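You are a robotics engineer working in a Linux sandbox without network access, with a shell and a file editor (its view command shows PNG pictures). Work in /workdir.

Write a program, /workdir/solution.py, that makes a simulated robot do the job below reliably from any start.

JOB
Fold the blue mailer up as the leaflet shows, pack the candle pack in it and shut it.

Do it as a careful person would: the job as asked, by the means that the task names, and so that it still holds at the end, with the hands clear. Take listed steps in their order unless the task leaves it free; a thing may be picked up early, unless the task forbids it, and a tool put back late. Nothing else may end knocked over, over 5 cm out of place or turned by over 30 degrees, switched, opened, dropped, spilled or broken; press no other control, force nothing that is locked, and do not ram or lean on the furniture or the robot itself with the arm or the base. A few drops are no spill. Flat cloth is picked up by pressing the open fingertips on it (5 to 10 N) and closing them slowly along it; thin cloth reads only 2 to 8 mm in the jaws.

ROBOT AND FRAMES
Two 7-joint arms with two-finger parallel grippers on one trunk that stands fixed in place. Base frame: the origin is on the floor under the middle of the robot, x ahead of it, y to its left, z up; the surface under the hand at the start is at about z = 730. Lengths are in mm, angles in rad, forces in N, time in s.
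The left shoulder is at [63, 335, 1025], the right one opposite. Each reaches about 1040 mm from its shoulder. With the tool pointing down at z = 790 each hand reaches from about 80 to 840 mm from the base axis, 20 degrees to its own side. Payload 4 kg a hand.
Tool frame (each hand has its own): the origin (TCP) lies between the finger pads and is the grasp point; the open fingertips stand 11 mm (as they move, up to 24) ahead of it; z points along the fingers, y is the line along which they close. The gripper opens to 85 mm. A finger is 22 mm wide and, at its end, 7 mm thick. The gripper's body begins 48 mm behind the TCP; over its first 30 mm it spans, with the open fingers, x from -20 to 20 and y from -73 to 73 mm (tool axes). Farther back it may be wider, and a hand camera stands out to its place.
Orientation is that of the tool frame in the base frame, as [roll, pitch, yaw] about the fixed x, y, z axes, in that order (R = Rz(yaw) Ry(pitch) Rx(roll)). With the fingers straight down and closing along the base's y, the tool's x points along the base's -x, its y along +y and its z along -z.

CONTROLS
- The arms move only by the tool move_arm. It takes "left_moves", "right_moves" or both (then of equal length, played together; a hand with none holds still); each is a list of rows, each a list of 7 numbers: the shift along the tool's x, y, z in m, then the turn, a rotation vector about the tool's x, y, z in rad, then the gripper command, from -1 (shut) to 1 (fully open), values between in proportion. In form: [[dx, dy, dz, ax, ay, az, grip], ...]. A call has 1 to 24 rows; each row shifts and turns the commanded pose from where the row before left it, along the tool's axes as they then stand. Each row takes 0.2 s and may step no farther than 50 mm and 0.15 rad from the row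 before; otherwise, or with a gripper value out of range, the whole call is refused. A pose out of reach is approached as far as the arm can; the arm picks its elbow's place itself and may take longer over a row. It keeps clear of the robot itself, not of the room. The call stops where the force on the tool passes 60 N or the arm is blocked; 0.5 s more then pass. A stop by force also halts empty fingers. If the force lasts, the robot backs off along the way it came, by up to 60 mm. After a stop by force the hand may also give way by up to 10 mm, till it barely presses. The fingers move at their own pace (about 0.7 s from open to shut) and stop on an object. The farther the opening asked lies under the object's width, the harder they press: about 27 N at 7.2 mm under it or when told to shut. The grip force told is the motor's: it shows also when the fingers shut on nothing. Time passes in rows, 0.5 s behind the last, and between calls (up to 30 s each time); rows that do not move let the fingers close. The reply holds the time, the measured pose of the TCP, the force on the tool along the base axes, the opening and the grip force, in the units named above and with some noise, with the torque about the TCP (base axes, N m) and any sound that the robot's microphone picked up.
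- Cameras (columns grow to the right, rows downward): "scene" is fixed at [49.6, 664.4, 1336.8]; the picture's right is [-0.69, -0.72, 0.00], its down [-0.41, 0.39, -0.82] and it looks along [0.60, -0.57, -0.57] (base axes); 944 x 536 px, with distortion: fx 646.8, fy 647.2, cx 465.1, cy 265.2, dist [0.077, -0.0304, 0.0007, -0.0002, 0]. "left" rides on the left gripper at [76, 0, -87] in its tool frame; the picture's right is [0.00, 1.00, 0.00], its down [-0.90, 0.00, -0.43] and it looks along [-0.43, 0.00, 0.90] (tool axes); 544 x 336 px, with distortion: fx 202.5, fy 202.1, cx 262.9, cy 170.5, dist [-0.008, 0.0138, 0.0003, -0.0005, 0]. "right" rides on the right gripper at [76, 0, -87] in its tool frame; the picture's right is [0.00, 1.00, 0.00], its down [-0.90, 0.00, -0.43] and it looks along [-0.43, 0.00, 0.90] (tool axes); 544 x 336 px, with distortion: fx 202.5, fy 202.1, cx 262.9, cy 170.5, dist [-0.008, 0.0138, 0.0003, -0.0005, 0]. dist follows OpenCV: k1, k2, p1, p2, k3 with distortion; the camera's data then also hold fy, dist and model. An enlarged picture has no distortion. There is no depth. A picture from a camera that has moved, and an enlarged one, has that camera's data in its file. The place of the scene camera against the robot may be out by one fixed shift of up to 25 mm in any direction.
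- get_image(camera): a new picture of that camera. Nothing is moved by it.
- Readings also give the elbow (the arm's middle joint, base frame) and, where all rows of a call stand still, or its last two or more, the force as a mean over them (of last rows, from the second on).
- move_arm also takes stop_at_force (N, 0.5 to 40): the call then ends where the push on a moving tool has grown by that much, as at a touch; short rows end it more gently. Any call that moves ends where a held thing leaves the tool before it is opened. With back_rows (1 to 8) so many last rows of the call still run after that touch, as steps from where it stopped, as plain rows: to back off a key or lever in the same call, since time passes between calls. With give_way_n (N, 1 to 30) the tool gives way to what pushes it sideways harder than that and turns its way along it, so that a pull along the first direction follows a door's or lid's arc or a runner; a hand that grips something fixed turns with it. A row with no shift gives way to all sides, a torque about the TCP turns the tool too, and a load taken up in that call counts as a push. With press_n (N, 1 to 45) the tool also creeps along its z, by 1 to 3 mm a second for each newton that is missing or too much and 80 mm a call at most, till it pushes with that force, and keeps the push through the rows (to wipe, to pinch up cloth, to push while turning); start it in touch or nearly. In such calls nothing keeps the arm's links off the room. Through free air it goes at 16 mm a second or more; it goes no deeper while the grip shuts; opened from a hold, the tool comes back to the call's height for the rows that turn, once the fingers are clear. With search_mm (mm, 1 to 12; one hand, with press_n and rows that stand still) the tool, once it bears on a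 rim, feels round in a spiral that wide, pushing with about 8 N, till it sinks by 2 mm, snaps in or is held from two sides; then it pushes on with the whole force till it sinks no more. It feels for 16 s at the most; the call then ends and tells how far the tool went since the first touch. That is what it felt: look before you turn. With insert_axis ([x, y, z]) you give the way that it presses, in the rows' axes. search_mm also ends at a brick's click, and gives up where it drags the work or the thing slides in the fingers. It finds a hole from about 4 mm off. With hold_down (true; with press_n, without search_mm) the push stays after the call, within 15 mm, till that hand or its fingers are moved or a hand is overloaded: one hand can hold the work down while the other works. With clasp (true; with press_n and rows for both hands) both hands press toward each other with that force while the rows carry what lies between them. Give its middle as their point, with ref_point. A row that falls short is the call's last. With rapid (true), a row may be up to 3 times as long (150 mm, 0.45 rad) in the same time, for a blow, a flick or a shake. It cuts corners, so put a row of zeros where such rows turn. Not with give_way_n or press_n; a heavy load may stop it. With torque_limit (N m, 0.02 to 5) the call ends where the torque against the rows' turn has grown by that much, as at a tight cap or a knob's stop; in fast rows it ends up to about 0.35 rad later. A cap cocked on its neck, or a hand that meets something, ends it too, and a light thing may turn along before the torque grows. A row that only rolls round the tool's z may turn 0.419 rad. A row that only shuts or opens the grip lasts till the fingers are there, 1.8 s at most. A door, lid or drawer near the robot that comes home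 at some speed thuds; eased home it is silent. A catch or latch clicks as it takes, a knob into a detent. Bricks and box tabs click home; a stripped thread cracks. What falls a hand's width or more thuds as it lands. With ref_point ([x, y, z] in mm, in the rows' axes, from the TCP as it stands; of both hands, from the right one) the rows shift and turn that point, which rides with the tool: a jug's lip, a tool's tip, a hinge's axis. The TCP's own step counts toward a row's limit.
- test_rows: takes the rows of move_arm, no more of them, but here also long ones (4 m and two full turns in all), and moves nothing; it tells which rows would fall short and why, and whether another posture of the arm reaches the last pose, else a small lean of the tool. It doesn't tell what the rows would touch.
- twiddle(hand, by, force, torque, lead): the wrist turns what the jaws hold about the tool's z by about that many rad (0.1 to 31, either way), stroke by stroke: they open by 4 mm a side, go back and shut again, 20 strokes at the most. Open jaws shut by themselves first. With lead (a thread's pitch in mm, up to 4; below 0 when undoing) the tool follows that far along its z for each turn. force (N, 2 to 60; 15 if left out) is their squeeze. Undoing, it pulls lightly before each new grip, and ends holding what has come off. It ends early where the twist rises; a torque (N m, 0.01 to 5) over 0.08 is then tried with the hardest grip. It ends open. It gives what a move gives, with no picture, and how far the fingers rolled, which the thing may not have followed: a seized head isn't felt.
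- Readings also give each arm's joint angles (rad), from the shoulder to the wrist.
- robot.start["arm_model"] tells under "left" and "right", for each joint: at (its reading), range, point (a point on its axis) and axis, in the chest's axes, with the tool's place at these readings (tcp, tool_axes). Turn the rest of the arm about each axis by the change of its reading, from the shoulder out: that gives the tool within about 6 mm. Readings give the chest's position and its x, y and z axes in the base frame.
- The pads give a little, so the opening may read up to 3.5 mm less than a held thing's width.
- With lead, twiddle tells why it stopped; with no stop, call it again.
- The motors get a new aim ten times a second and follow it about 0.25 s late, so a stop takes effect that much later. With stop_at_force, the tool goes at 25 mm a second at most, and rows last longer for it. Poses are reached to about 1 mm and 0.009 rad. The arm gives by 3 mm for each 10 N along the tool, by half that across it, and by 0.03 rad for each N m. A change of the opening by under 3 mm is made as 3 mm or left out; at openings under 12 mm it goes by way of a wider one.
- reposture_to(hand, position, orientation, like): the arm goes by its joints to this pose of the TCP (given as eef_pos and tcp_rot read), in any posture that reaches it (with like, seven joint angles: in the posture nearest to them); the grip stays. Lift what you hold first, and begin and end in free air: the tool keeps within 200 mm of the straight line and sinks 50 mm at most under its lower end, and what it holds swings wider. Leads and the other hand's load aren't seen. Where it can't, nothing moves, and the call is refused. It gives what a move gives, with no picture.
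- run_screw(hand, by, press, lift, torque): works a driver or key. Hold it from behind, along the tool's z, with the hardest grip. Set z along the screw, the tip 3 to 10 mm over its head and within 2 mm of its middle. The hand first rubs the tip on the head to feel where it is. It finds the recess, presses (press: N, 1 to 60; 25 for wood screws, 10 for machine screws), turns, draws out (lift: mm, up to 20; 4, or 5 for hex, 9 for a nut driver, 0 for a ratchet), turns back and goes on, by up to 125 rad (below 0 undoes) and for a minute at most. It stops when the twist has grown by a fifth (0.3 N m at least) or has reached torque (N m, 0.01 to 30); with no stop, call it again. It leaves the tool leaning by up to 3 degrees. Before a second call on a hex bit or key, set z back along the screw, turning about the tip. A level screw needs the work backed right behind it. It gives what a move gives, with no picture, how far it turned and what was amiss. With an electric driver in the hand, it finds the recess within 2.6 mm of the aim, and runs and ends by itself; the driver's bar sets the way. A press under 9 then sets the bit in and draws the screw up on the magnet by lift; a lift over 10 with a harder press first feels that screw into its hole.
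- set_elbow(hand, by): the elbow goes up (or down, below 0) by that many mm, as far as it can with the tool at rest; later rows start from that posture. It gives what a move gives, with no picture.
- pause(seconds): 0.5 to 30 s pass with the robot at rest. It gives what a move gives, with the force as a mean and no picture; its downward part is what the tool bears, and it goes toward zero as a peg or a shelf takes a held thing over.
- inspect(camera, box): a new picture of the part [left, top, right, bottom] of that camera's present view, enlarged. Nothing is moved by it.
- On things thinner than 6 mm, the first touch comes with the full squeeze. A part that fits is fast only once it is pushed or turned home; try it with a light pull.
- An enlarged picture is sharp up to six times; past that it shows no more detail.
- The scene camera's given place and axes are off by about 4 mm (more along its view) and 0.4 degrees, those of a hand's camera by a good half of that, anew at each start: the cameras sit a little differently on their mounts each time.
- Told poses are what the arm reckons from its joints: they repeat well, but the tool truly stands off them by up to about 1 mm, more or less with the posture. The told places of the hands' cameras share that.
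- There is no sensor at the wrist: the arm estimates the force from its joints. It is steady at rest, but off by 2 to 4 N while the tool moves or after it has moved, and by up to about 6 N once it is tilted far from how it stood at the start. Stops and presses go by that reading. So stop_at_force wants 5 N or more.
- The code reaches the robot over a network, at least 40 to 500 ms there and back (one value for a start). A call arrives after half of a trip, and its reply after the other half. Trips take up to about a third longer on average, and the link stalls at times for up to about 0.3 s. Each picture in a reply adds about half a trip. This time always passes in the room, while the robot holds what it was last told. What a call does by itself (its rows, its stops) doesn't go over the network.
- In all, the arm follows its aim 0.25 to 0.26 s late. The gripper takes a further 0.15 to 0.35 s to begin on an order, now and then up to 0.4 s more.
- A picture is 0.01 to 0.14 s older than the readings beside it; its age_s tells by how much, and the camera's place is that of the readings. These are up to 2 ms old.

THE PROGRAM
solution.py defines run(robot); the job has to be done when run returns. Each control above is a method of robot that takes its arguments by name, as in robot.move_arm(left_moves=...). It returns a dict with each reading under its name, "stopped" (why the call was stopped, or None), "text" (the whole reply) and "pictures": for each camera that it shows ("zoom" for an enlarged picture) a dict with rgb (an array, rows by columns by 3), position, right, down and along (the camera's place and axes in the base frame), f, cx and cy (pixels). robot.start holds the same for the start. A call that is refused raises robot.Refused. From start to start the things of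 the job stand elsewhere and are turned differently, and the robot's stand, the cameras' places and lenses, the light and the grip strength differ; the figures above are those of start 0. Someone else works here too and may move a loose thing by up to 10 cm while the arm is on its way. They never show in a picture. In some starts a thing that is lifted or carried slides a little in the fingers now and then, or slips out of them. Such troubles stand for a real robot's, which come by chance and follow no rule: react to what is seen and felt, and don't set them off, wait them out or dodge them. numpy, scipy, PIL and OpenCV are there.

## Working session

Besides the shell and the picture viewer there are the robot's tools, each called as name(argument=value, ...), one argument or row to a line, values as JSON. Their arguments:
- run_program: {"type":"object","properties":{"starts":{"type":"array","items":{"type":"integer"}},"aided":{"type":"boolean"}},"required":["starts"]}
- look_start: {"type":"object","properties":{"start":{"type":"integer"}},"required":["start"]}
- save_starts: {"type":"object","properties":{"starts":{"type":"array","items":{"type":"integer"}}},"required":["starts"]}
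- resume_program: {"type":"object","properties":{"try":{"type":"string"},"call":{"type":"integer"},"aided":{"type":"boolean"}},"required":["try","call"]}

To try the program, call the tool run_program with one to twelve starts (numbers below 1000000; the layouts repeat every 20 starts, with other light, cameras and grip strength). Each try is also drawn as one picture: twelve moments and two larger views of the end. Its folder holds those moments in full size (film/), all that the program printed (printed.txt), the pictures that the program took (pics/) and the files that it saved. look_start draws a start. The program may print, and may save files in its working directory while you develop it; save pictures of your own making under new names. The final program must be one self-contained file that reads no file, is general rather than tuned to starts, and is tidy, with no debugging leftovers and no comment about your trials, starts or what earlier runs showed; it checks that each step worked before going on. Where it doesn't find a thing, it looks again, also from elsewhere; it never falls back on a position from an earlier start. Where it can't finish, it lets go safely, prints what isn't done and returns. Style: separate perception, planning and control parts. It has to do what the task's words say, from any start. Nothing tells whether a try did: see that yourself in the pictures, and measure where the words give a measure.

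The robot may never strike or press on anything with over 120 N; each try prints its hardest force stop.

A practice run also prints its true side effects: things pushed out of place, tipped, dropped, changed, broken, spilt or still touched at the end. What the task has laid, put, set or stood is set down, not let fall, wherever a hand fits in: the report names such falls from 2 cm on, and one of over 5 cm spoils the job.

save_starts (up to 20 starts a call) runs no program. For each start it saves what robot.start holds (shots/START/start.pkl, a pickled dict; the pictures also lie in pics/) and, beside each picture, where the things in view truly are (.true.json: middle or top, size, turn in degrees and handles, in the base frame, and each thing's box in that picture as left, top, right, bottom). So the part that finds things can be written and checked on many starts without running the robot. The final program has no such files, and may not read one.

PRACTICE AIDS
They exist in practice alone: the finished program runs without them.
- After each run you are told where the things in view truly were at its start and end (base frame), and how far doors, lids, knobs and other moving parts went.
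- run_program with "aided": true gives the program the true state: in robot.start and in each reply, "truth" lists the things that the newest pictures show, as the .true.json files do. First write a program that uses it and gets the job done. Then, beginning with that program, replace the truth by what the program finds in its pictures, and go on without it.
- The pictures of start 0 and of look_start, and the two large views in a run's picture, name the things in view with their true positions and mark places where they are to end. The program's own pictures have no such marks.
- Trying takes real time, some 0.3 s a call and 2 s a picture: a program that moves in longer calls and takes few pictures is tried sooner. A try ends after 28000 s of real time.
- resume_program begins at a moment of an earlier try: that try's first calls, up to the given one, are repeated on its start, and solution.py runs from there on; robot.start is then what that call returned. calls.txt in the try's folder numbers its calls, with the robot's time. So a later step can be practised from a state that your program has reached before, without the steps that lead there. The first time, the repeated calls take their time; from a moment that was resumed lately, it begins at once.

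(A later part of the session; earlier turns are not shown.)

View /tmp/r1.png

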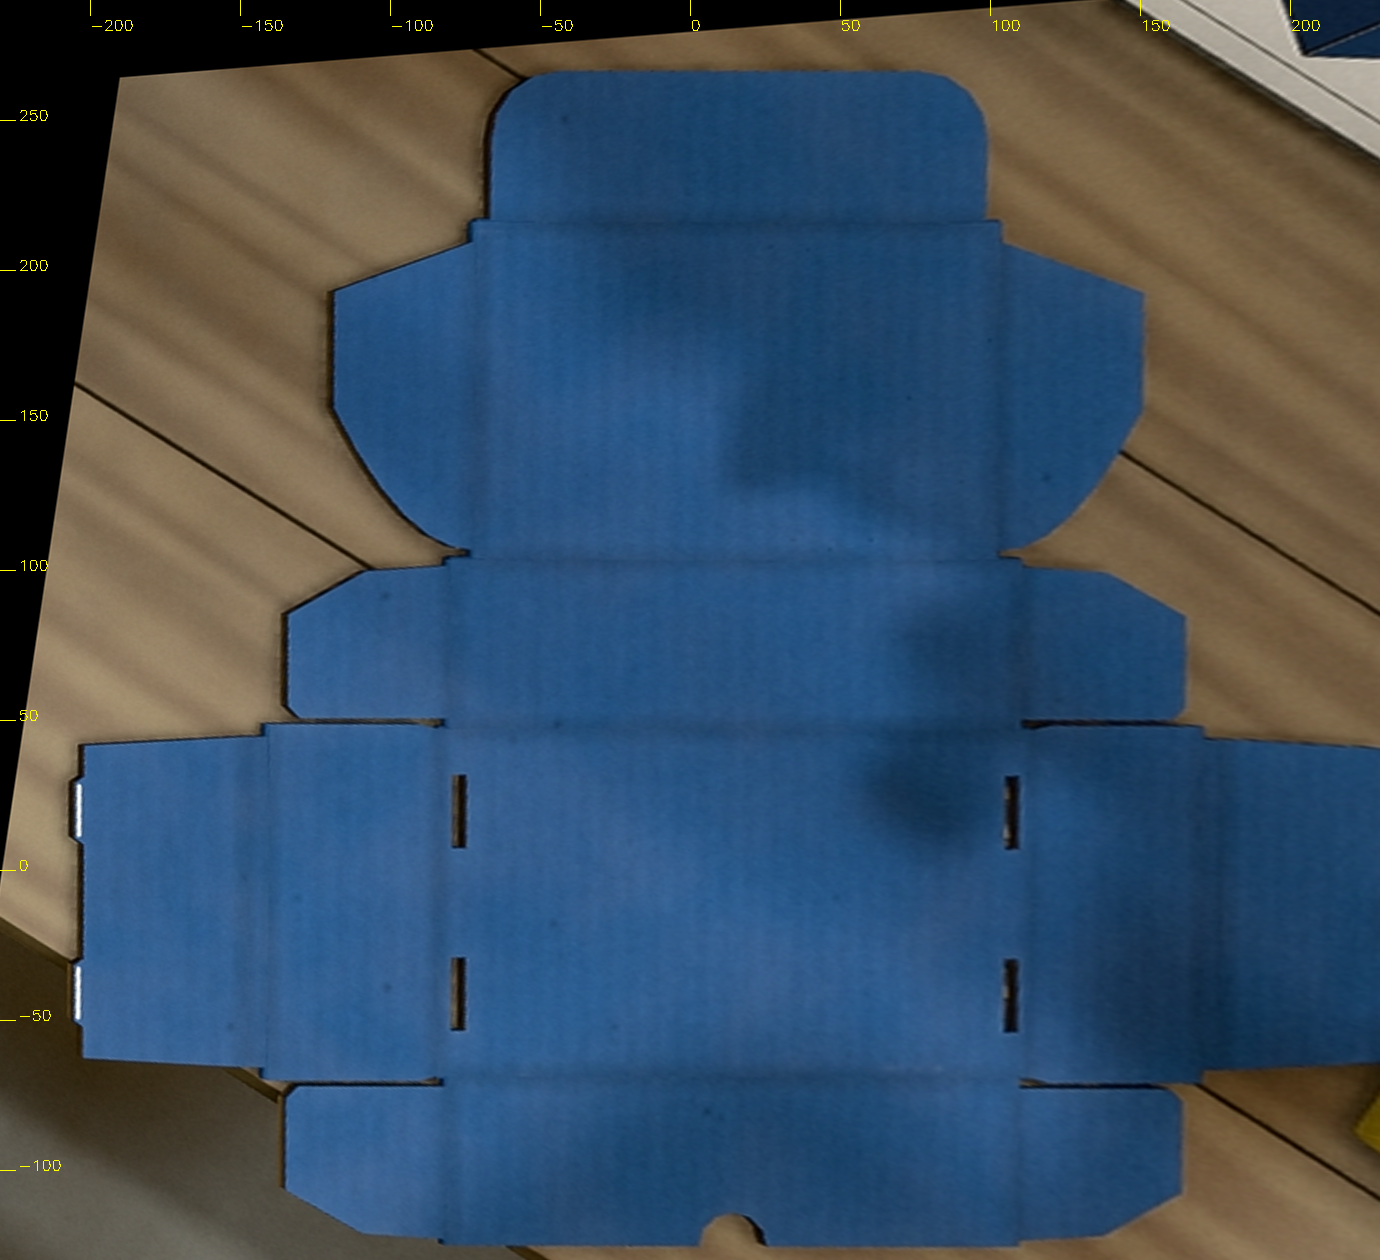

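View /tmp/r2.png

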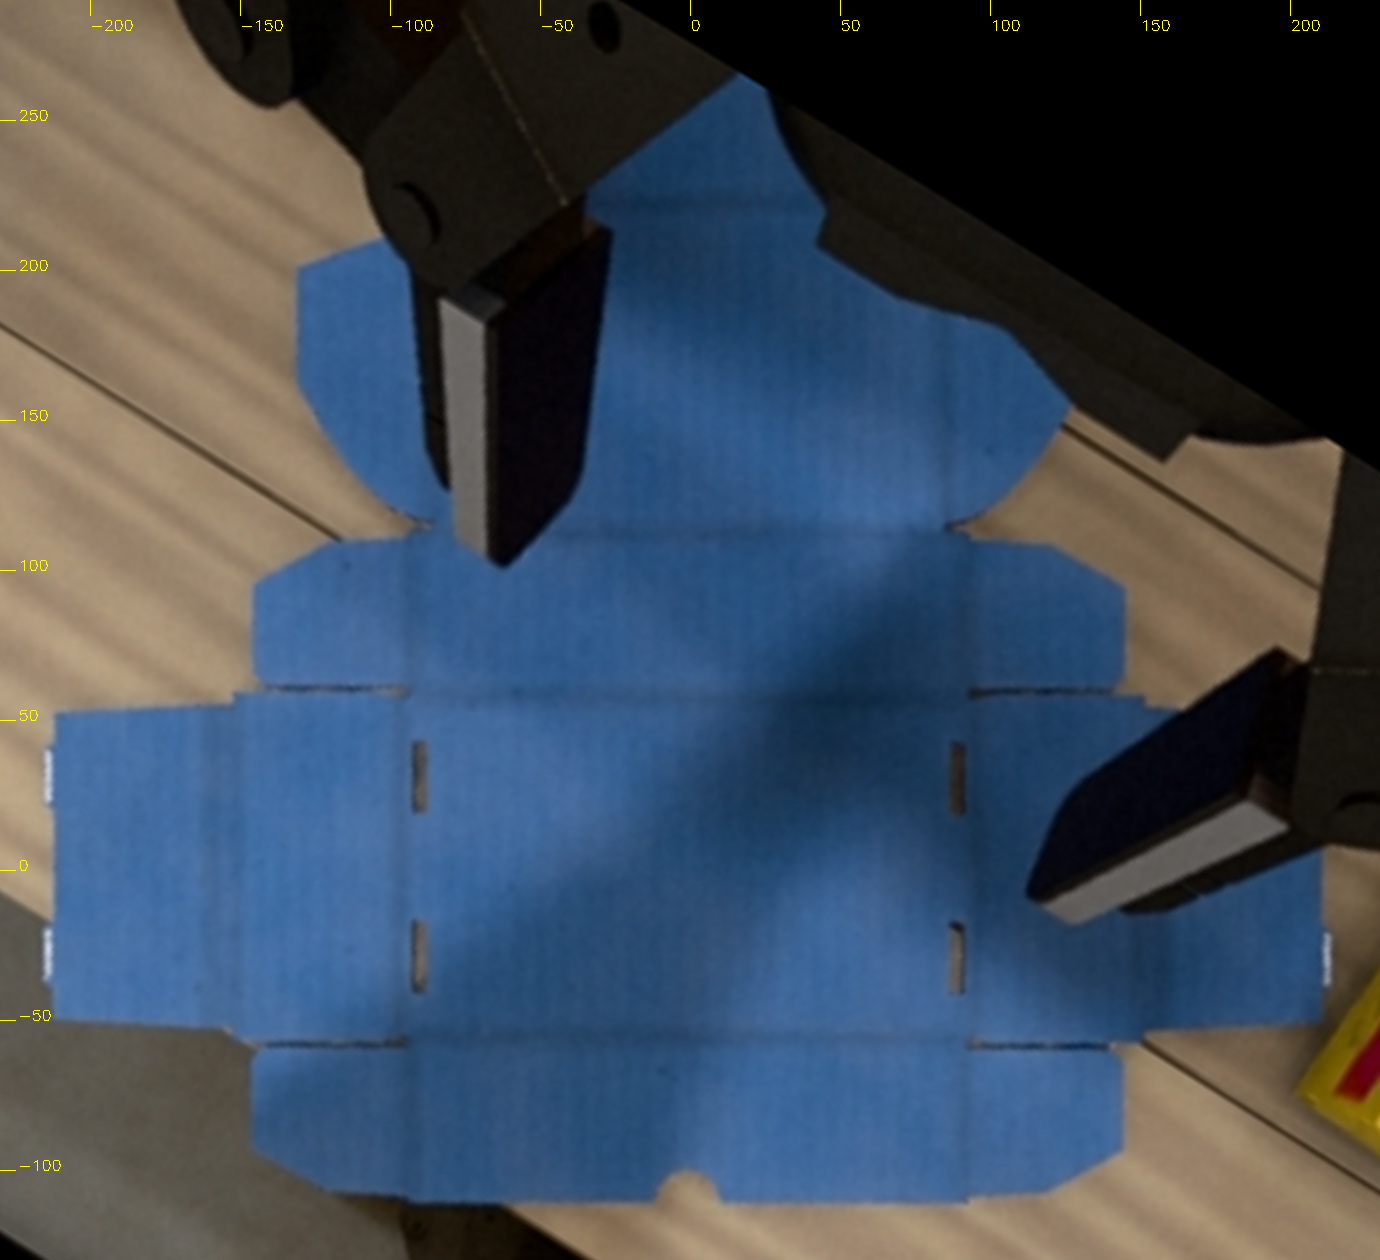

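```bash
cd /workdir; pip list 2>/dev/null | head -40; mkdir -p dev; cat > dev/lib.py <<'E'
import numpy as np, cv2, time
from scipy.spatial.transform import Rotation as Ro
from PIL import Image
np.set_printoptions(precision=1,suppress=True,linewidth=160)
H=('left','right')
def rot(ax,deg): return Ro.from_rotvec(np.radians(deg)*np.array(ax,float)/np.linalg.norm(ax)).as_matrix()
def V(*a): return np.array(a,float)
X,Y,Z=np.eye(3)
def ahead(w): return 11+np.sqrt(57.5**2-(w/2-5.7)**2)-44
def tool(cam_az,lean=0,lean_az=0):
    """fingers down, camera side toward cam_az, wrist leaning by lean toward lean_az"""
    R=rot(Z,cam_az-180)@np.diag([-1.,1,-1])
    d=rot(Z,lean_az)@X
    return rot(np.cross(Z,d),lean)@R
class Bot:
    def __init__(s,robot):
        s.robot=robot; s.r=robot.start; s.n=0
        s.cmd={h:s.meas(h) for h in H}
        s.w={h:(0. if s.r[h+'_opening']<2 else min(85.,s.r[h+'_opening'])) for h in H}
        s.o=V(0,0,730); s.B=np.eye(3)
    def frame(s,x,y,yaw): s.o=V(x,y,730); s.B=rot(Z,yaw)
    def from_truth(s,r=None):
        r=r or s.r
        for t in r['truth']:
            if t['name']=='blue mailer': s.frame(t['centre'][0],t['centre'][1],t['yaw']); print('frame',t['centre'],t['yaw'],t['tilt'])
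    def meas(s,h): return np.array(s.r[h+'_eef_pos']),Ro.from_euler('xyz',s.r[h+'_tcp_rot']).as_matrix()
    def tip(s,h,cmd=False):
        p,R=s.cmd[h] if cmd else s.meas(h)
        return s.B.T@(p+R[:,2]*ahead(s.w[h])-s.o)
    def Rb(s,h): return s.B.T@s.cmd[h][1]
    def F(s,h): return s.B.T@np.array(s.r[h+'_ft_force'])
    def log(s,tag=''):
        print(f"[{s.n}] {tag} t={s.r['time']}",*[f"{h[0].upper()} {s.tip(h)} F{s.F(h)} w{s.r[h+'_opening']}" for h in H],s.r['stopped'] or '',*[l for l in s.r['text'].split('\n') if not l.startswith(('time','left_','right_','chest','left joints','right joints'))])
    def go(s,left=None,right=None,v=45,wv=0.14,tag='',**kw):
        """each: list of (tip in box frame, R in box frame or None, opening or None)"""
        W={h:(w if isinstance(w,list) else [w]) for h,w in zip(H,(left,right)) if w is not None}
        K=max(len(w) for w in W.values())
        seq={h:[] for h in W}; cur={h:(*s.cmd[h],s.w[h]) for h in W}
        for k in range(K):
            tg={};n=1
            for h,w in W.items():
                e=tuple(w[min(k,len(w)-1)])+(None,None)
                R=cur[h][1] if e[1] is None else s.B@e[1]; g=cur[h][2] if e[2] is None else e[2]
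                p=cur[h][0] if e[0] is None else s.o+s.B@np.array(e[0],float)-R[:,2]*ahead(g)
                tg[h]=(p,R,g); a=np.linalg.norm(Ro.from_matrix(cur[h][1].T@R).as_rotvec())
                n=max(n,int(np.ceil(np.linalg.norm(p-cur[h][0])/v-1e-6)),int(np.ceil(a/wv-1e-6)))
            for h in W:
                p0,R0,_=cur[h];p,R,g=tg[h];w=Ro.from_matrix(R0.T@R).as_rotvec()
                for i in range(1,n+1): seq[h].append((p0+(p-p0)*i/n,R0@Ro.from_rotvec(w*i/n).as_matrix(),g))
                cur[h]=tg[h]
        N=len(next(iter(seq.values())))
        for i in range(0,N,24):
            a={}
            for h in W:
                rows=[];p0,R0=s.cmd[h]
                for p,R,g in seq[h][i:i+24]:
                    rows.append([*map(float,R0.T@(p-p0)/1000),*map(float,Ro.from_matrix(R0.T@R).as_rotvec()),float(g/42.5-1)]);p0,R0=p,R
                a[h+'_moves']=rows;s.cmd[h]=(p0,R0);s.w[h]=g
            s.r=s.robot.move_arm(**a,**kw);s.n+=1
            if s.r['stopped'] or 'press_n' in kw:
                for h in W: s.cmd[h]=s.meas(h)
            if s.r['stopped']: break
        s.log(tag); return s.r
    def pause(s,t,tag='pause'):
        s.r=s.robot.pause(seconds=t);s.n+=1;s.log(tag)
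    def proj(s,cam,P):
        d=P-np.array(cam['position']);z=d@np.array(cam['along'])
        return V(cam['f']*(d@np.array(cam['right']))/z+cam['cx'],cam['f']*(d@np.array(cam['down']))/z+cam['cy']),z
    def angles(s,r):
        if 'truth' in r: print('    ',{t['name'].replace('blue mailer ',''):t.get('now',(t.get('centre'),t.get('yaw'),t.get('tilt'))) for t in r['truth'] if ('mailer' in t['name'] or 'candle' in t['name']) and 'inside' not in t['name']})
    def snap(s,cam='scene',at=(0,0,30),size=200,name=None):
        if cam=='scene':
            c=s.robot.start['pictures'].get('scene') or s.__dict__.get('sc')
            if c is None: c=s.sc=s.robot.get_image(camera='scene')['pictures']['scene'];s.n+=1
            (u,v),z=s.proj(c,s.o+s.B@np.array(at,float));k=c['f']*size/z
            r=s.robot.inspect(camera='scene',box=[int(max(0,u-k)),int(max(0,v-k*.6)),int(min(944,u+k)),int(min(536,v+k*.6))])
        else: r=s.robot.get_image(camera=cam)
        s.n+=1; print(f'[{s.n}] snap',cam); s.angles(r); return r
E
cat > dev/mk.sh <<'E'
#!/bin/bash
cat /workdir/dev/lib.py "$1" > /workdir/solution.py; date
E
chmod +x dev/mk.sh
cat > dev/e1.py <<'E'
def run(robot):
    b=Bot(robot); b.from_truth()
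    # box frame: X right, Y back.  camera side toward -Y (robot) = az -90
    RR=tool(-90,25,20); RL=tool(-90,20,200)
    b.go(left=((-60,-125,120),RL,0),right=((60,0,150),RR,0),tag='over')
    b.go(right=((60,0,12),),tag='near')
    b.pause(1)
    b.go(right=((60,0,-5),),v=2,stop_at_force=5,tag='touch')
    b.pause(1)
    b.go(right=[(None,),(None,),(None,)],tag='zero')
    b.go(right=[(None,),(None,),(None,)],press_n=12,hold_down=True,tag='press')
    print(b.r['text'])
    b.pause(1)
    b.snap()
    b.go(left=((-60,-128,10),tool(-90,20,180)),tag='near')
    b.pause(1)
    b.go(left=((-60,-128,-5),),v=2,stop_at_force=5,tag='touch')
    b.pause(1)
    b.snap()
    b.snap('left');b.snap('right')
E
dev/mk.sh dev/e1.py
```

```text
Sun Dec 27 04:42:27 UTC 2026
```

run_program(
  starts=[4],
  aided=true,
)

```text
start 4: the program ran to its end; ended at 22 s after 16 calls; force stops 0; side effects: cb box is still touched; picture: runs/004_start4/film.png
truly, at the start (base frame, mm): blue mailer middle [478.0, 100.0, 731.0], turned -66.0 degrees; candle pack middle [644.0, -190.0, 748.0], turned -6.0 degrees; blue mailer inside top [482.0, 102.0, 733.0], turned -66.0 degrees; cooker leg middle [510.0, -315.0, 798.0], turned -90.0 degrees; cooker leg middle [555.0, -315.0, 798.0], turned -90.0 degrees; cooker leg middle [600.0, -315.0, 798.0], turned -90.0 degrees; cooker leg middle [645.0, -315.0, 798.0], turned -90.0 degrees; blue mailer right inner wall middle [554.0, -68.0, 731.0], turned to 0.0 degrees (shut 90.0, open 0.0); blue mailer right wall top middle [541.0, -41.0, 731.0], turned to 0.0 degrees (shut 90.0, open 0.0); blue mailer right front ear middle [451.0, -41.0, 731.0], turned to -0.0 degrees (shut 90.0, open 0.0); blue mailer right outer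 wall middle [529.0, -13.0, 731.0], turned to -0.0 degrees (shut 90.0, open 0.0); blue mailer left back ear middle [506.0, 241.0, 731.0], turned to 0.0 degrees (shut 90.0, open 0.0); wick knob middle [427.0, -355.0, 739.0], turned 90.0 degrees; blue mailer left outer wall middle [428.0, 213.0, 731.0], turned to -0.0 degrees (shut 90.0, open 0.0); blue mailer back wall middle [555.0, 134.0, 731.0], turned to -0.0 degrees (shut 90.0, open 0.0); blue mailer left wall top middle [416.0, 241.0, 731.0], turned to 0.0 degrees (shut 90.0, open 0.0)
truly, at the end (base frame, mm): blue mailer middle [479.0, 101.0, 731.0], turned -66.0 degrees; candle pack middle [644.0, -190.0, 748.0], turned -6.0 degrees; blue mailer inside top [482.0, 103.0, 733.0], turned -66.0 degrees; blue mailer right outer wall middle [529.0, -12.0, 731.0], turned to 0.0 degrees (shut 90.0, open 0.0); blue mailer left front ear middle [356.0, 175.0, 732.0], turned to -0.0 degrees (shut 90.0, open 0.0); blue mailer front wall middle [402.0, 67.0, 732.0], turned to 0.1 degrees (shut 90.0, open 0.0); blue mailer right wall top middle [542.0, -40.0, 732.0], turned to -0.0 degrees (shut 90.0, open 0.0); blue mailer right back ear middle [602.0, 28.0, 731.0], turned to 0.0 degrees (shut 90.0, open 0.0); blue mailer right front ear middle [451.0, -40.0, 732.0], turned to 0.0 degrees (shut 90.0, open 0.0); blue mailer back wall middle [556.0, 135.0, 731.0], turned to 0.0 degrees (shut 90.0, open 0.0); blue mailer right inner wall middle [554.0, -68.0, 732.0], turned to -0.0 degrees (shut 90.0, open 0.0); blue mailer left outer wall middle [429.0, 214.0, 731.0], turned to 0.0 degrees (shut 90.0, open 0.0); blue mailer left wall top middle [416.0, 242.0, 732.0], turned to -0.0 degrees (shut 90.0, open 0.0); blue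 mailer right lid wing middle [674.0, 74.0, 731.0], turned to 0.0 degrees (shut 90.0, open 0.0); blue mailer left inner wall middle [404.0, 270.0, 732.0], turned to -0.0 degrees (shut 90.0, open 0.0); blue mailer lid middle [631.0, 169.0, 732.0], turned to -0.0 degrees (shut 90.0, open 0.0)
truly, parts that move: blue mailer right inner wall turns from 90 (shut) to 0 (open) degrees: 0 at the start, 0 to 0 on the way, -0 at the end; blue mailer right wall top turns from 90 (shut) to 0 (open) degrees: 0 at the start, 0 to 0 on the way, -0 at the end; blue mailer right front ear turns from 90 (shut) to 0 (open) degrees: -0 at the start, -0 to -0 on the way, 0 at the end; blue mailer right outer wall turns from 90 (shut) to 0 (open) degrees: -0 at the start, -0 to -0 on the way, 0 at the end; blue mailer left back ear turns from 90 (shut) to 0 (open) degrees: 0 at the start, 0 to 0 on the way, 0 at the end; blue mailer left outer wall turns from 90 (shut) to 0 (open) degrees: -0 at the start, -0 to -0 on the way, 0 at the end; blue mailer back wall turns from 90 (shut) to 0 (open) degrees: -0 at the start, -0 to -0 on the way, 0 at the end; blue mailer left wall top turns from 90 (shut) to 0 (open) degrees: 0 at the start, 0 to 0 on the way, -0 at the end
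t=13.6 L [ -59.2 -125.1  119.9] F[-0.2 -0.9  0.3] w0.0 R [59.3  0.7  4. ] F[ 4.8 -3.7 11.4] w0.0 
[9] snap scene
     {'blue mailer': ([479.0, 101.0, 731.0], -66.0, 0), 'candle pack': ([644.0, -190.0, 748.0], -6.0, 0), 'right outer wall': 0.0, 'right wall top': -0.0, 'right back ear': 0.0, 'right front ear': 0.0, 'back wall': 0.0, 'front wall': 0.1, 'right inner wall': -0.0, 'left front ear': -0.0, 'right lid wing': 0.0, 'lid': -0.0, 'left outer wall': 0.0, 'left back ear': 0.0, 'left wall top': 0.0}
[10] near t=15.3 L [ -59.5 -127.8    9.3] F[-0.7 -1.4 -0.6] w0.0 R [59.2  0.8  4. ] F[ 4.8 -3.7 11.1] w0.0 
[11] pause t=17.0 L [ -59.3 -128.     9.7] F[-0.5 -1.9 -1. ] w0.0 R [59.2  0.7  4. ] F[ 4.6 -3.5 11.4] w0.0 
[12] touch t=19.0 L [ -59.  -129.     1.5] F[-1.1 -0.2  1.5] w0.0 R [59.1  0.8  4. ] F[ 4.6 -3.4 11.4] w0.0 stopped in row 6 (left hand): the force on the tool changed by as much as was asked; the commanded pose now lies on the row's line, as far along as the tool got stopped in row 6 (left hand): the force on the tool changed by as much as was asked; the commanded pose now lies on the row's line, as far along as the tool got
[13] pause t=20.7 L [ -59.  -129.     1.6] F[-1.1  0.   1.5] w0.0 R [59.   0.8  4. ] F[ 4.7 -3.5 11.3] w0.0 
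[14] snap scene
     {'blue mailer': ([479.0, 101.0, 731.0], -66.0, 0), 'candle pack': ([644.0, -190.0, 748.0], -6.0, 0), 'right outer wall': 0.0, 'left front ear': -0.0, 'front wall': 0.1, 'right wall top': -0.0, 'right back ear': 0.0, 'right front ear': 0.0, 'back wall': 0.0, 'right inner wall': -0.0, 'left outer wall': 0.0, 'left wall top': -0.0, 'right lid wing': 0.0, 'left inner wall': -0.0, 'lid': -0.0}
[15] snap left
     {'blue mailer': ([479.0, 101.0, 731.0], -66.0, 0), 'candle pack': ([644.0, -190.0, 748.0], -6.0, 0), 'right outer wall': 0.0, 'left front ear': -0.0, 'front wall': 0.1, 'right wall top': -0.0, 'right back ear': 0.0, 'right front ear': 0.0, 'back wall': 0.0, 'right inner wall': -0.0, 'left outer wall': 0.0, 'left wall top': -0.0, 'right lid wing': 0.0, 'left inner wall': -0.0, 'lid': -0.0}
[16] snap right
     {'blue mailer': ([479.0, 101.0, 731.0], -66.0, 0), 'candle pack': ([644.0, -190.0, 748.0], -6.0, 0), 'right outer wall': 0.0, 'left front ear': -0.0, 'front wall': 0.1, 'right wall top': -0.0, 'right back ear': 0.0, 'right front ear': 0.0, 'back wall': 0.0, 'right inner wall': -0.0, 'left outer wall': 0.0, 'left wall top': -0.0, 'right lid wing': 0.0, 'left inner wall': -0.0, 'lid': -0.0}
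```

```bash
cd /workdir; d=$(ls -d runs/* | tail -1); echo $d; ls $d/pics; cat $d/printed.txt
```

```text
runs/004_start4
000_left.json
000_left.png
000_right.json
000_right.png
000_scene.json
000_scene.png
011_zoom.json
011_zoom.png
017_zoom.json
017_zoom.png
018_left.json
018_left.png
019_right.json
019_right.png
frame [478.0, 100.0, 731.0] -66.0 0
[1] over t=2.1 L [ -60.1 -125.7  120.4] F[-1.  -0.4 -0.6] w0.0 R [ 59.7  -0.2 150.8] F[ 1.6 -0.3 -0.5] w0.0 
[2] near t=3.6 L [ -59.2 -125.   120. ] F[-0.1 -1.   0.2] w0.0 R [59.6  0.1 12. ] F[ 1.5 -0.3  0.2] w0.0 
[3] pause t=5.4 L [ -59.3 -125.   119.9] F[-0.1 -0.9  0.4] w0.0 R [59.7 -0.1 12. ] F[ 1.6 -0.9  0.3] w0.0 
[4] touch t=7.5 L [ -59.3 -125.   119.9] F[-0.1 -0.9  0.4] w0.0 R [59.9  0.   5.2] F[ 1.3 -2.5  2.7] w0.0 stopped in row 7 (right hand): the force on the tool changed by as much as was asked; the commanded pose now lies on the row's line, as far along as the tool got stopped in row 7 (right hand): the force on the tool changed by as much as was asked; the commanded pose now lies on the row's line, as far along as the tool got
[5] pause t=9.2 L [ -59.3 -125.   119.9] F[-0.2 -0.9  0.3] w0.0 R [59.9  0.   5.2] F[ 1.  -2.3  2.8] w0.0 
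[6] zero t=10.5 L [ -59.3 -125.   119.9] F[-0.2 -0.9  0.4] w0.0 R [59.9  0.   5.2] F[ 0.9 -2.4  2.8] w0.0 
[7] press t=11.8 L [ -59.2 -125.1  119.9] F[-0.1 -0.8  0.4] w0.0 R [59.4  0.7  4. ] F[ 4.9 -3.6 11.4] w0.0 
time: 11.8
left_eef_pos: [333.9, 109.2, 872.7]
left_tcp_rot: [-2.812, 0.115, -2.705]
left_ft_force: [-0.8, -0.2, 0.4]
left_mean force: [-0.89, -0.19, 0.27]
left_torque: [0.09, -0.01, 0.1]
left_opening: 0.0
left_gripper_force: 22.8
left_joint angles: [1.691, 0.709, 1.635, 2.433, -1.312, 0.962, -2.759]
left_elbow: [38.0, 51.9, 1340.0]
right_eef_pos: [509.7, 38.6, 756.0]
right_tcp_rot: [2.73, -0.138, -2.695]
right_ft_force: [-1.3, -5.9, 11.4]
right_mean force: [-1.7, -5.01, 8.76]
right_still pressing with: 12
right_torque: [0.18, -0.03, -0.12]
right_opening: 0.0
right_gripper_force: 22.0
right_joint angles: [0.112, 1.206, -0.822, 1.206, 0.391, 1.031, 2.808]
right_elbow: [450.0, -294.1, 1179.0]
right joints allow a turn about the tool's z of: [6.283, -0.524]
chest position: [-0.2, -0.2, 1024.9]
chest axes: [[1.0, 0.0, 0.0002], [0.0, 1.0, 0.0001], [-0.0002, -0.0001, 1.0]]
[8] pause t=13.6 L [ -59.2 -125.1  119.9] F[-0.2 -0.9  0.3] w0.0 R [59.3  0.7  4. ] F[ 4.8 -3.7 11.4] w0.0 
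[9] snap scene
     {'blue mailer': ([479.0, 101.0, 731.0], -66.0, 0), 'candle pack': ([644.0, -190.0, 748.0], -6.0, 0), 'right outer wall': 0.0, 'right wall top': -0.0, 'right back ear': 0.0, 'right front ear': 0.0, 'back wall': 0.0, 'front wall': 0.1, 'right inner wall': -0.0, 'left front ear': -0.0, 'right lid wing': 0.0, 'lid': -0.0, 'left outer wall': 0.0, 'left back ear': 0.0, 'left wall top': 0.0}
[10] near t=15.3 L [ -59.5 -127.8    9.3] F[-0.7 -1.4 -0.6] w0.0 R [59.2  0.8  4. ] F[ 4.8 -3.7 11.1] w0.0 
[11] pause t=17.0 L [ -59.3 -128.     9.7] F[-0.5 -1.9 -1. ] w0.0 R [59.2  0.7  4. ] F[ 4.6 -3.5 11.4] w0.0 
[12] touch t=19.0 L [ -59.  -129.     1.5] F[-1.1 -0.2  1.5] w0.0 R [59.1  0.8  4. ] F[ 4.6 -3.4 11.4] w0.0 stopped in row 6 (left hand): the force on the tool changed by as much as was asked; the commanded pose now lies on the row's line, as far along as the tool got stopped in row 6 (left hand): the force on the tool changed by as much as was asked; the commanded pose now lies on the row's line, as far along as the tool got
[13] pause t=20.7 L [ -59.  -129.     1.6] F[-1.1  0.   1.5] w0.0 R [59.   0.8  4. ] F[ 4.7 -3.5 11.3] w0.0 
[14] snap scene
     {'blue mailer': ([479.0, 101.0, 731.0], -66.0, 0), 'candle pack': ([644.0, -190.0, 748.0], -6.0, 0), 'right outer wall': 0.0, 'left front ear': -0.0, 'front wall': 0.1, 'right wall top': -0.0, 'right back ear': 0.0, 'right front ear': 0.0, 'back wall': 0.0, 'right inner wall': -0.0, 'left outer wall': 0.0, 'left wall top': -0.0, 'right lid wing': 0.0, 'left inner wall': -0.0, 'lid': -0.0}
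[15] snap left
     {'blue mailer': ([479.0, 101.0, 731.0], -66.0, 0), 'candle pack': ([644.0, -190.0, 748.0], -6.0, 0), 'right outer wall': 0.0, 'left front ear': -0.0, 'front wall': 0.1, 'right wall top': -0.0, 'right back ear': 0.0, 'right front ear': 0.0, 'back wall': 0.0, 'right inner wall': -0.0, 'left outer wall': 0.0, 'left wall top': -0.0, 'right lid wing': 0.0, 'left inner wall': -0.0, 'lid': -0.0}
[16] snap right
     {'blue mailer': ([479.0, 101.0, 731.0], -66.0, 0), 'candle pack': ([644.0, -190.0, 748.0], -6.0, 0), 'right outer wall': 0.0, 'left front ear': -0.0, 'front wall': 0.1, 'right wall top': -0.0, 'right back ear': 0.0, 'right front ear': 0.0, 'back wall': 0.0, 'right inner wall': -0.0, 'left outer wall': 0.0, 'left wall top': -0.0, 'right lid wing': 0.0, 'left inner wall': -0.0, 'lid': -0.0}
```

```bash
cd /workdir; python3 - <<'E'
s=open('dev/lib.py').read()
s=s.replace("H=('left','right')","H=('left','right')\n_LOG=open('log.txt','w')\ndef print(*a):\n    _LOG.write(' '.join(str(x) for x in a)+'\\n');_LOG.flush()\n")
s=s.replace("s.r['stopped'] or '',*[l for l in s.r['text'].split('\\n') if not l.startswith(('time','left_','right_','chest','left joints','right joints'))]","*[l.replace('; the commanded pose now lies on the row\\'s line, as far along as the tool got','').replace('the force on the tool changed by as much as was asked','force') for l in s.r['text'].split('\\n') if not l.startswith(('time','left_','right_','chest','left joints','right joints'))]")
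s=s.replace("{t['name'].replace('blue mailer ',''):t.get('now',(t.get('centre'),t.get('yaw'),t.get('tilt'))) for t in r['truth'] if ('mailer' in t['name'] or 'candle' in t['name']) and 'inside' not in t['name']})","' '.join(sorted(''.join(w[0] if w not in ('wing','lid') else w for w in t['name'].replace('blue mailer ','').split())+'='+(str(round(t['now'])) if 'now' in t else str((*map(int,t['centre']),int(t['yaw']),t['tilt'])).replace(' ','')) for t in r['truth'] if ('mailer' in t['name'] or 'candle' in t['name']) and 'inside' not in t['name'])))")
open('dev/lib.py','w').write(s)
E
cat > dev/last.sh <<'E'
#!/bin/bash
d=$(ls -d /workdir/runs/* | tail -1); echo $d $(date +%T); cat $d/log.txt 2>/dev/null || find $d -name log.txt -exec cat {} \;
python3 - $d "$@" <<'P'
import sys,glob
from PIL import Image,ImageDraw
d=sys.argv[1];fs=[f for f in sorted(glob.glob(d+'/pics/*.png')) if '/000_' not in f]
if fs:
    fs=fs[-12:];c=2 if len(fs)<=4 else 3;w=1500//c;h=int(w*.6)
    im=Image.new('RGB',(c*w,h*((len(fs)+c-1)//c)))
    for i,f in enumerate(fs):
        a=Image.open(f);a.thumbnail((w,h)) if a.width>w else None
        if a.width<w-20: k=min(w/a.width,h/a.height);a=a.resize((int(a.width*k),int(a.height*k)),3)
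        ImageDraw.Draw(a).text((4,4),f.split('/')[-1],fill=(255,255,0));im.paste(a,((i%c)*w,(i//c)*h))
    im.save('/tmp/last.jpg',quality=88)
P
E
chmod +x dev/last.sh; cat runs/004_start4/calls.txt | tail -4
cat > dev/e2.py <<'E'
def run(robot):
    b=Bot(robot); b.frame(479,101,-66)
    b.go(left=((-60,-128,2.3),))
    for y in (-123,-122,-121,-120,-119):
        b.go(left=((-60,y,2.3),),v=3)
    def P(a,r): return ((-60,-56.5-r*np.cos(np.radians(a))-11,2.3+r*np.sin(np.radians(a))),)
    b.go(left=[P(a,51.5) for a in (5,10,15,20)])
    b.snap(size=130,at=(0,-60,20))
    b.go(left=[P(a,r) for a,r in ((30,50),(40,47),(50,44),(60,42),(75,40),(90,40))])
    b.snap(size=130,at=(0,-60,20))
    b.go(left=((-60,-125,40),),v=15)
    b.snap(size=130,at=(0,-60,20))
    b.pause(5)
    b.snap(size=130,at=(0,-60,20))
E
dev/mk.sh dev/e2.py
```

```text
13 20.7 s pause
14 20.9 s inspect
15 21.3 s get_image
16 21.6 s get_image
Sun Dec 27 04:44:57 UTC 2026
```

resume_program(
  try="runs/004_start4",
  call=13,
  aided=true,
)

```text
start 4: the program ran to its end; ended at 39 s after 15 calls; force stops 0; side effects: cb box is still touched; picture: runs/005_start4/film.png
truly, at the start (base frame, mm): blue mailer middle [478.0, 100.0, 731.0], turned -66.0 degrees; candle pack middle [644.0, -190.0, 748.0], turned -6.0 degrees; blue mailer inside top [482.0, 102.0, 733.0], turned -66.0 degrees; cooker leg middle [510.0, -315.0, 798.0], turned -90.0 degrees; cooker leg middle [555.0, -315.0, 798.0], turned -90.0 degrees; cooker leg middle [600.0, -315.0, 798.0], turned -90.0 degrees; cooker leg middle [645.0, -315.0, 798.0], turned -90.0 degrees; blue mailer right inner wall middle [554.0, -68.0, 731.0], turned to 0.0 degrees (shut 90.0, open 0.0); blue mailer right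 wall top middle [541.0, -41.0, 731.0], turned to 0.0 degrees (shut 90.0, open 0.0); blue mailer right front ear middle [451.0, -41.0, 731.0], turned to -0.0 degrees (shut 90.0, open 0.0); blue mailer right outer wall middle [529.0, -13.0, 731.0], turned to -0.0 degrees (shut 90.0, open 0.0); blue mailer left back ear middle [506.0, 241.0, 731.0], turned to 0.0 degrees (shut 90.0, open 0.0); wick knob middle [427.0, -355.0, 739.0], turned 90.0 degrees; blue mailer left outer wall middle [428.0, 213.0, 731.0], turned to -0.0 degrees (shut 90.0, open 0.0); blue mailer back wall middle [555.0, 134.0, 731.0], turned to -0.0 degrees (shut 90.0, open 0.0); blue mailer left wall top middle [416.0, 241.0, 731.0], turned to 0.0 degrees (shut 90.0, open 0.0)
truly, at the end (base frame, mm): blue mailer middle [481.0, 104.0, 731.0], turned -67.0 degrees; candle pack middle [644.0, -190.0, 748.0], turned -6.0 degrees; blue mailer inside top [484.0, 105.0, 733.0], turned -67.0 degrees; blue mailer right outer wall middle [528.0, -11.0, 731.0], turned to 0.0 degrees (shut 90.0, open 0.0); blue mailer right wall top middle [540.0, -39.0, 732.0], turned to -0.0 degrees (shut 90.0, open 0.0); blue mailer left front ear middle [359.0, 180.0, 732.0], turned to 0.0 degrees (shut 90.0, open 0.0); blue mailer right back ear middle [602.0, 27.0, 731.0], turned to 0.0 degrees (shut 90.0, open 0.0); blue mailer front wall middle [403.0, 71.0, 732.0], turned to 1.3 degrees (shut 90.0, open 0.0); blue mailer right front ear middle [449.0, -36.0, 732.0], turned to 0.0 degrees (shut 90.0, open 0.0); blue mailer back wall middle [558.0, 136.0, 731.0], turned to 0.0 degrees (shut 90.0, open 0.0); blue mailer right inner wall middle [551.0, -67.0, 732.0], turned to -0.0 degrees (shut 90.0, open 0.0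); blue mailer left outer wall middle [433.0, 218.0, 732.0], turned to 0.0 degrees (shut 90.0, open 0.0); blue mailer left wall top middle [422.0, 246.0, 732.0], turned to -0.0 degrees (shut 90.0, open 0.0); blue mailer right lid wing middle [676.0, 71.0, 731.0], turned to 0.0 degrees (shut 90.0, open 0.0); blue mailer lid middle [635.0, 167.0, 732.0], turned to -0.0 degrees (shut 90.0, open 0.0); blue mailer left inner wall middle [410.0, 274.0, 732.0], turned to -0.0 degrees (shut 90.0, open 0.0)
truly, parts that move: blue mailer right inner wall turns from 90 (shut) to 0 (open) degrees: 0 at the start, 0 to 0 on the way, -0 at the end; blue mailer right wall top turns from 90 (shut) to 0 (open) degrees: 0 at the start, 0 to 0 on the way, -0 at the end; blue mailer right front ear turns from 90 (shut) to 0 (open) degrees: -0 at the start, -0 to -0 on the way, 0 at the end; blue mailer right outer wall turns from 90 (shut) to 0 (open) degrees: -0 at the start, -0 to -0 on the way, 0 at the end; blue mailer left back ear turns from 90 (shut) to 0 (open) degrees: 0 at the start, 0 to 0 on the way, 0 at the end; blue mailer left outer wall turns from 90 (shut) to 0 (open) degrees: -0 at the start, -0 to -0 on the way, 0 at the end; blue mailer back wall turns from 90 (shut) to 0 (open) degrees: -0 at the start, -0 to -0 on the way, 0 at the end; blue mailer left wall top turns from 90 (shut) to 0 (open) degrees: 0 at the start, 0 to 0 on the way, -0 at the end
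```

```bash
cd /workdir; dev/last.sh
```

```text
/workdir/runs/005_start4 04:47:46
[1]  t=21.6 L [ -60.  -127.6    1.7] F[ 0.2 -1.5  1.3] w0.0 R [59.4 -0.5  3.8] F[ 4.5 -3.4 11.4] w0.0
[2]  t=22.7 L [ -60.2 -122.4    1.8] F[-0.7 -2.3 -0.7] w0.0 R [59.4 -0.5  3.8] F[ 4.6 -3.2 11.1] w0.0
[3]  t=23.6 L [ -59.5 -122.3    1.8] F[-1.8 -3.3  0.5] w0.0 R [59.2 -0.3  3.8] F[ 4.2 -2.9 11. ] w0.0
[4]  t=24.6 L [ -60.1 -121.2    2. ] F[-1.2 -3.5  0.8] w0.0 R [59.  -0.   3.8] F[ 3.8 -2.5 10.8] w0.0
[5]  t=25.5 L [ -60.4 -119.4    2.1] F[-1.  -4.2 -0.2] w0.0 R [58.7  0.6  3.9] F[ 3.1 -1.9 10.7] w0.0
[6]  t=26.4 L [ -59.4 -119.     2. ] F[-0.8 -5.2 -1.7] w0.0 R [58.6  0.6  3.9] F[ 3.3 -1.8 11.4] w0.0
[7]  t=27.9 L [ -59.2 -115.2   19.9] F[-0.2 -0.7 -1.3] w0.0 R [58.3  0.9  3.8] F[ 3.3 -1.  12.1] w0.0
[9] snap scene
     bm=(481,103,731,-67,0) bw=0 cp=(644,-190,748,-6,0) fw=1 lfe=0 lid=0 liw=0 low=0 lwt=0 rbe=0 rfe=0 riw=0 rlidwing=0 row=0 rwt=0
[10]  t=30.6 L [-60.3 -66.7  42.5] F[ 0.4 -1.   1.2] w0.0 R [58.3  0.8  3.8] F[ 3.2 -1.2 12.1] w0.0
[11] snap scene
     bm=(481,103,731,-67,0) bw=0 cp=(644,-190,748,-6,0) fw=1 lbe=0 lfe=0 liw=0 low=0 lwt=0 rbe=0 rfe=0 riw=0 rlidwing=0 row=0 rwt=0
[12]  t=32.4 L [ -60.3 -124.7   39.8] F[-0.3  0.7 -0.1] w0.0 R [58.3  0.8  3.8] F[ 3.  -0.9 11.9] w0.0
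[13] snap scene
     bm=(481,104,731,-67,0) bw=0 cp=(644,-190,748,-6,0) fw=1 lfe=0 lid=0 liw=0 low=0 lwt=0 rbe=0 rfe=0 riw=0 rlidwing=0 row=0 rwt=0
[14] pause t=38.4 L [ -60.1 -124.3   39.9] F[-0.5  0.8  0.1] w0.0 R [58.3  0.8  3.8] F[ 3.1 -0.9 12.1] w0.0
[15] snap scene
     bm=(481,104,731,-67,0) bw=0 cp=(644,-190,748,-6,0) fw=1 lfe=0 lid=0 liw=0 low=0 lwt=0 rbe=0 rfe=0 riw=0 rlidwing=0 row=0 rwt=0
```

View /tmp/last.jpg

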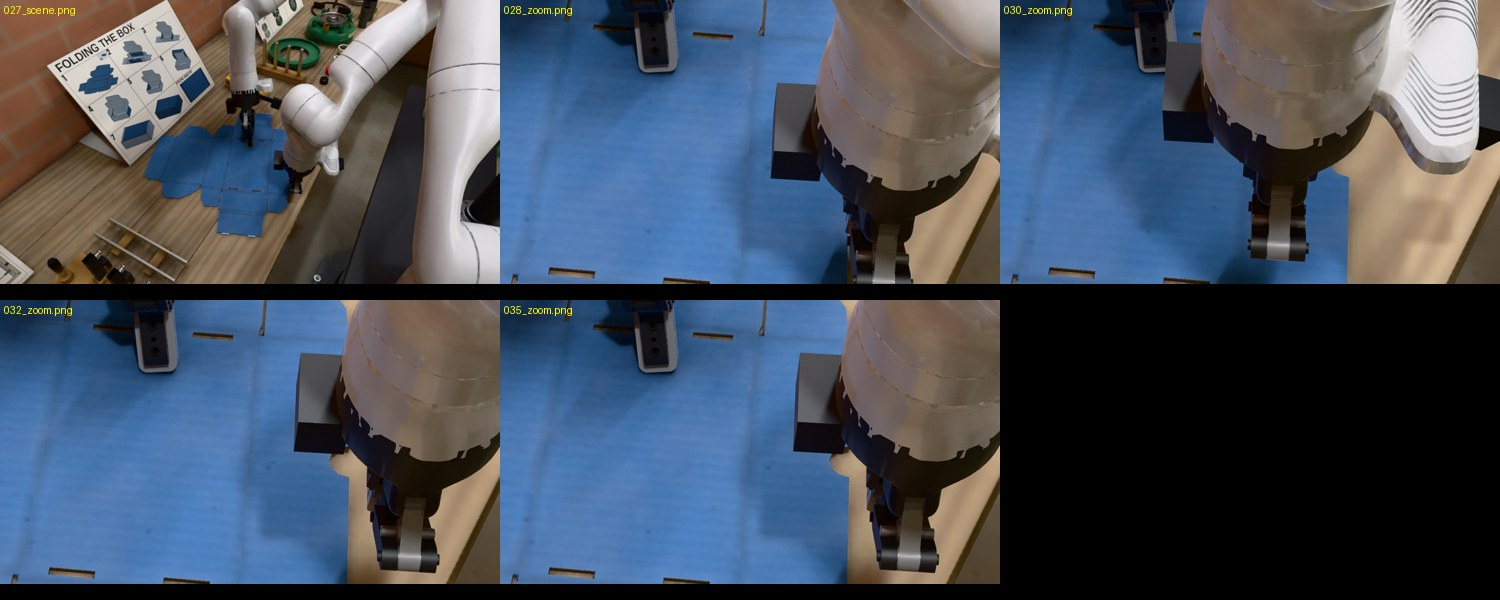

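```bash
cd /workdir; python3 - <<'E'
s=open('dev/lib.py').read()
s=s.replace("class Bot:","""D0=np.diag([-1.,1,-1])
def split(R):
    z=R[:,2];ax=np.cross(-Z,z);n=np.linalg.norm(ax);l=ax/n*np.arctan2(n,-z[2]) if n>1e-9 else np.zeros(3)
    x=(Ro.from_rotvec(-l).as_matrix()@R)[:,0];az=np.degrees(np.arctan2(x[1],x[0]))
    return l,(az+133)%360-133
def blend(R0,R1,f):
    (l0,a0),(l1,a1)=split(R0),split(R1)
    return Ro.from_rotvec(l0+(l1-l0)*f).as_matrix()@tool(a0+(a1-a0)*f)
def turn_size(R0,R1):
    (l0,a0),(l1,a1)=split(R0),split(R1)
    return 8*max(np.linalg.norm(Ro.from_matrix(blend(R0,R1,k/8).T@blend(R0,R1,(k+1)/8)).as_rotvec()) for k in range(8))
class Bot:""")
s=s.replace("a=np.linalg.norm(Ro.from_matrix(cur[h][1].T@R).as_rotvec())","a=turn_size(cur[h][1],R)")
s=s.replace("R0@Ro.from_rotvec(w*i/n).as_matrix(),g))","blend(R0,R,i/n),g))")
s+='''
    def touch(s,h,p,R=None,w=None,depth=8,f=5):
        p=np.array(p,float)
        s.go(**{h:(p+V(0,0,6),R,w)},tag='pre')
        s.go(**{h:(p-V(0,0,depth),)},v=2.5,stop_at_force=f,tag='touch')
        return s.tip(h)
    def hold(s,h,p,R=None,w=None,f=15):
        s.touch(h,p,R,w)
        s.go(**{h:[(None,)]*3},press_n=f,hold_down=True,tag='hold')
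def cs(a): return np.cos(np.radians(a)),np.sin(np.radians(a))
'''
open('dev/lib.py','w').write(s)
E
cat > dev/e3.py <<'E'
def front(b):
    RL=tool(180,6,-90); RR=tool(0,28,20)
    # contact point = inner tip edge of the outer finger
    def L(y,z,w=85,R=RL):
        yy=R[:,1]*np.sign(R[1,1]); return (V(-40,y,z)+yy*w/2,R,w)
    b.go(left=L(-118,120),right=((-10,40,170),RR,0),tag='over')
    b.hold('right',(-25,38,6))
    z=b.touch('left',L(-117,1)[0])[2]-L(-117,0)[0][2]; print('z0',z)
    z+=0.3
    b.go(left=L(-112,z),v=3); b.go(left=L(-109,z),v=3)
    b.snap(size=130,at=(0,-60,20))
    def P(a,r,w=85): c,s=cs(a); return L(-56.5-r*c,z+r*s,w)
    b.go(left=[P(a,52) for a in (5,10,15,20,25)])
    b.snap(size=130,at=(0,-60,20))
    b.go(right=[((-25,38,30),),((60,35,30),)]); b.hold('right',(60,35,6))
    b.go(left=[P(a,r) for a,r in ((35,48),(50,44),(60,42),(75,40),(90,40))])
    b.snap(size=130,at=(0,-60,20))
    b.go(left=L(-110,35),v=15)
    b.snap(size=130,at=(0,-60,20))
    b.go(left=[P(a,r) for a,r in ((90,40),(105,36),(120,32))],v=15)
    b.snap(size=130,at=(0,-60,20))
    b.go(left=L(-110,35),v=15)
    b.snap(size=130,at=(0,-60,20))
    b.go(left=[P(a,r) for a,r in ((90,40),(105,36),(120,32),(140,36),(155,40))],v=15)
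    b.snap(size=130,at=(0,-60,20))
    b.go(left=[P(120,40),L(-110,35)],v=15)
    b.snap(size=130,at=(0,-60,20))
    b.pause(5)
    b.snap(size=130,at=(0,-60,20))
def side(b):
    RL=tool(90,0,180); RR=tool(90,20,0)
    def L(x,z,R=RL): return (V(x-7.5,0,z),R,0)
    b.go(left=L(-220,100),right=((-50,0,170),RR,0),tag='over')
    b.hold('right',(-60,0,6))
    z=b.touch('left',L(-220,0)[0])[2]; print('z0',z)
    z+=0.3
    b.go(left=L(-212,z),v=3); b.go(left=L(-209,z),v=3)
    b.snap(size=130,at=(-150,0,20))
    def P(a,r): c,s=cs(a); return L(-157.6-r*c,z+r*s)
    b.go(left=[P(a,51) for a in (5,10,15,20,25)])
    b.snap(size=130,at=(-150,0,20))
    b.go(left=[P(a,r) for a,r in ((35,48),(50,44),(60,42),(75,40))])
    b.snap(size=130,at=(-150,0,20))
    b.go(left=L(-220,40),v=15)
    b.snap(size=130,at=(-150,0,20))
def back(b):
    RL=tool(180,6,90); RR=tool(0,20,-20)
    def L(y,z,w=85,R=RL):
        yy=R[:,1]*np.sign(R[1,1]); return (V(0,y,z)-yy*w/2,R,w)
    b.go(left=L(277,120),right=((0,30,170),RR,0),tag='over')
    b.hold('right',(0,30,6))
    z=b.touch('left',L(277,1)[0])[2]-L(277,0)[0][2]; print('z0',z)
    z+=0.3
    b.go(left=L(272,z),v=3); b.go(left=L(268.5,z),v=3)
    b.snap(size=160,at=(0,160,20))
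    def P(a,r,w=85): c,s=cs(a); return L(221.2+r*c,z+r*s,w)
    b.go(left=[P(a,47) for a in (5,10,15,20,25)])
    b.snap(size=160,at=(0,160,20))
    b.go(left=[P(a,r) for a,r in ((35,44),(50,40),(60,38),(75,36))])
    b.snap(size=160,at=(0,160,20))
    b.go(left=L(275,35),v=15)
    b.snap(size=160,at=(0,160,20))
def run(robot):
    b=Bot(robot); b.from_truth()
    {478:front,474:side,389:back}[int(b.o[0])](b)
E
cat > dev/last.sh <<'E'
#!/bin/bash
# usage: last.sh [n runs]
i=0
for d in $(ls -d /workdir/runs/* | tail -${1:-1}); do
echo $d $(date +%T); cat $d/log.txt 2>/dev/null | grep -v "${2:-ZZZZ}"; cat $d/printed.txt | tail -20
python3 - $d $i <<'P'
import sys,glob
from PIL import Image,ImageDraw
d=sys.argv[1];fs=[f for f in sorted(glob.glob(d+'/pics/*.png')) if '/000_' not in f]
if fs:
    fs=fs[-12:];c=2 if len(fs)<=4 else 3;w=1500//c;h=int(w*.6)
    im=Image.new('RGB',(c*w,h*((len(fs)+c-1)//c)))
    for i,f in enumerate(fs):
        a=Image.open(f);k=min(w/a.width,h/a.height);a=a.resize((int(a.width*k),int(a.height*k)),3)
        ImageDraw.Draw(a).text((4,4),f.split('/')[-1],fill=(255,255,0));im.paste(a,((i%c)*w,(i//c)*h))
    im.save(f'/tmp/last{sys.argv[2]}.jpg',quality=88)
P
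i=$((i+1)); done
E
dev/mk.sh dev/e3.py
```

```text
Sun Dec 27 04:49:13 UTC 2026
```

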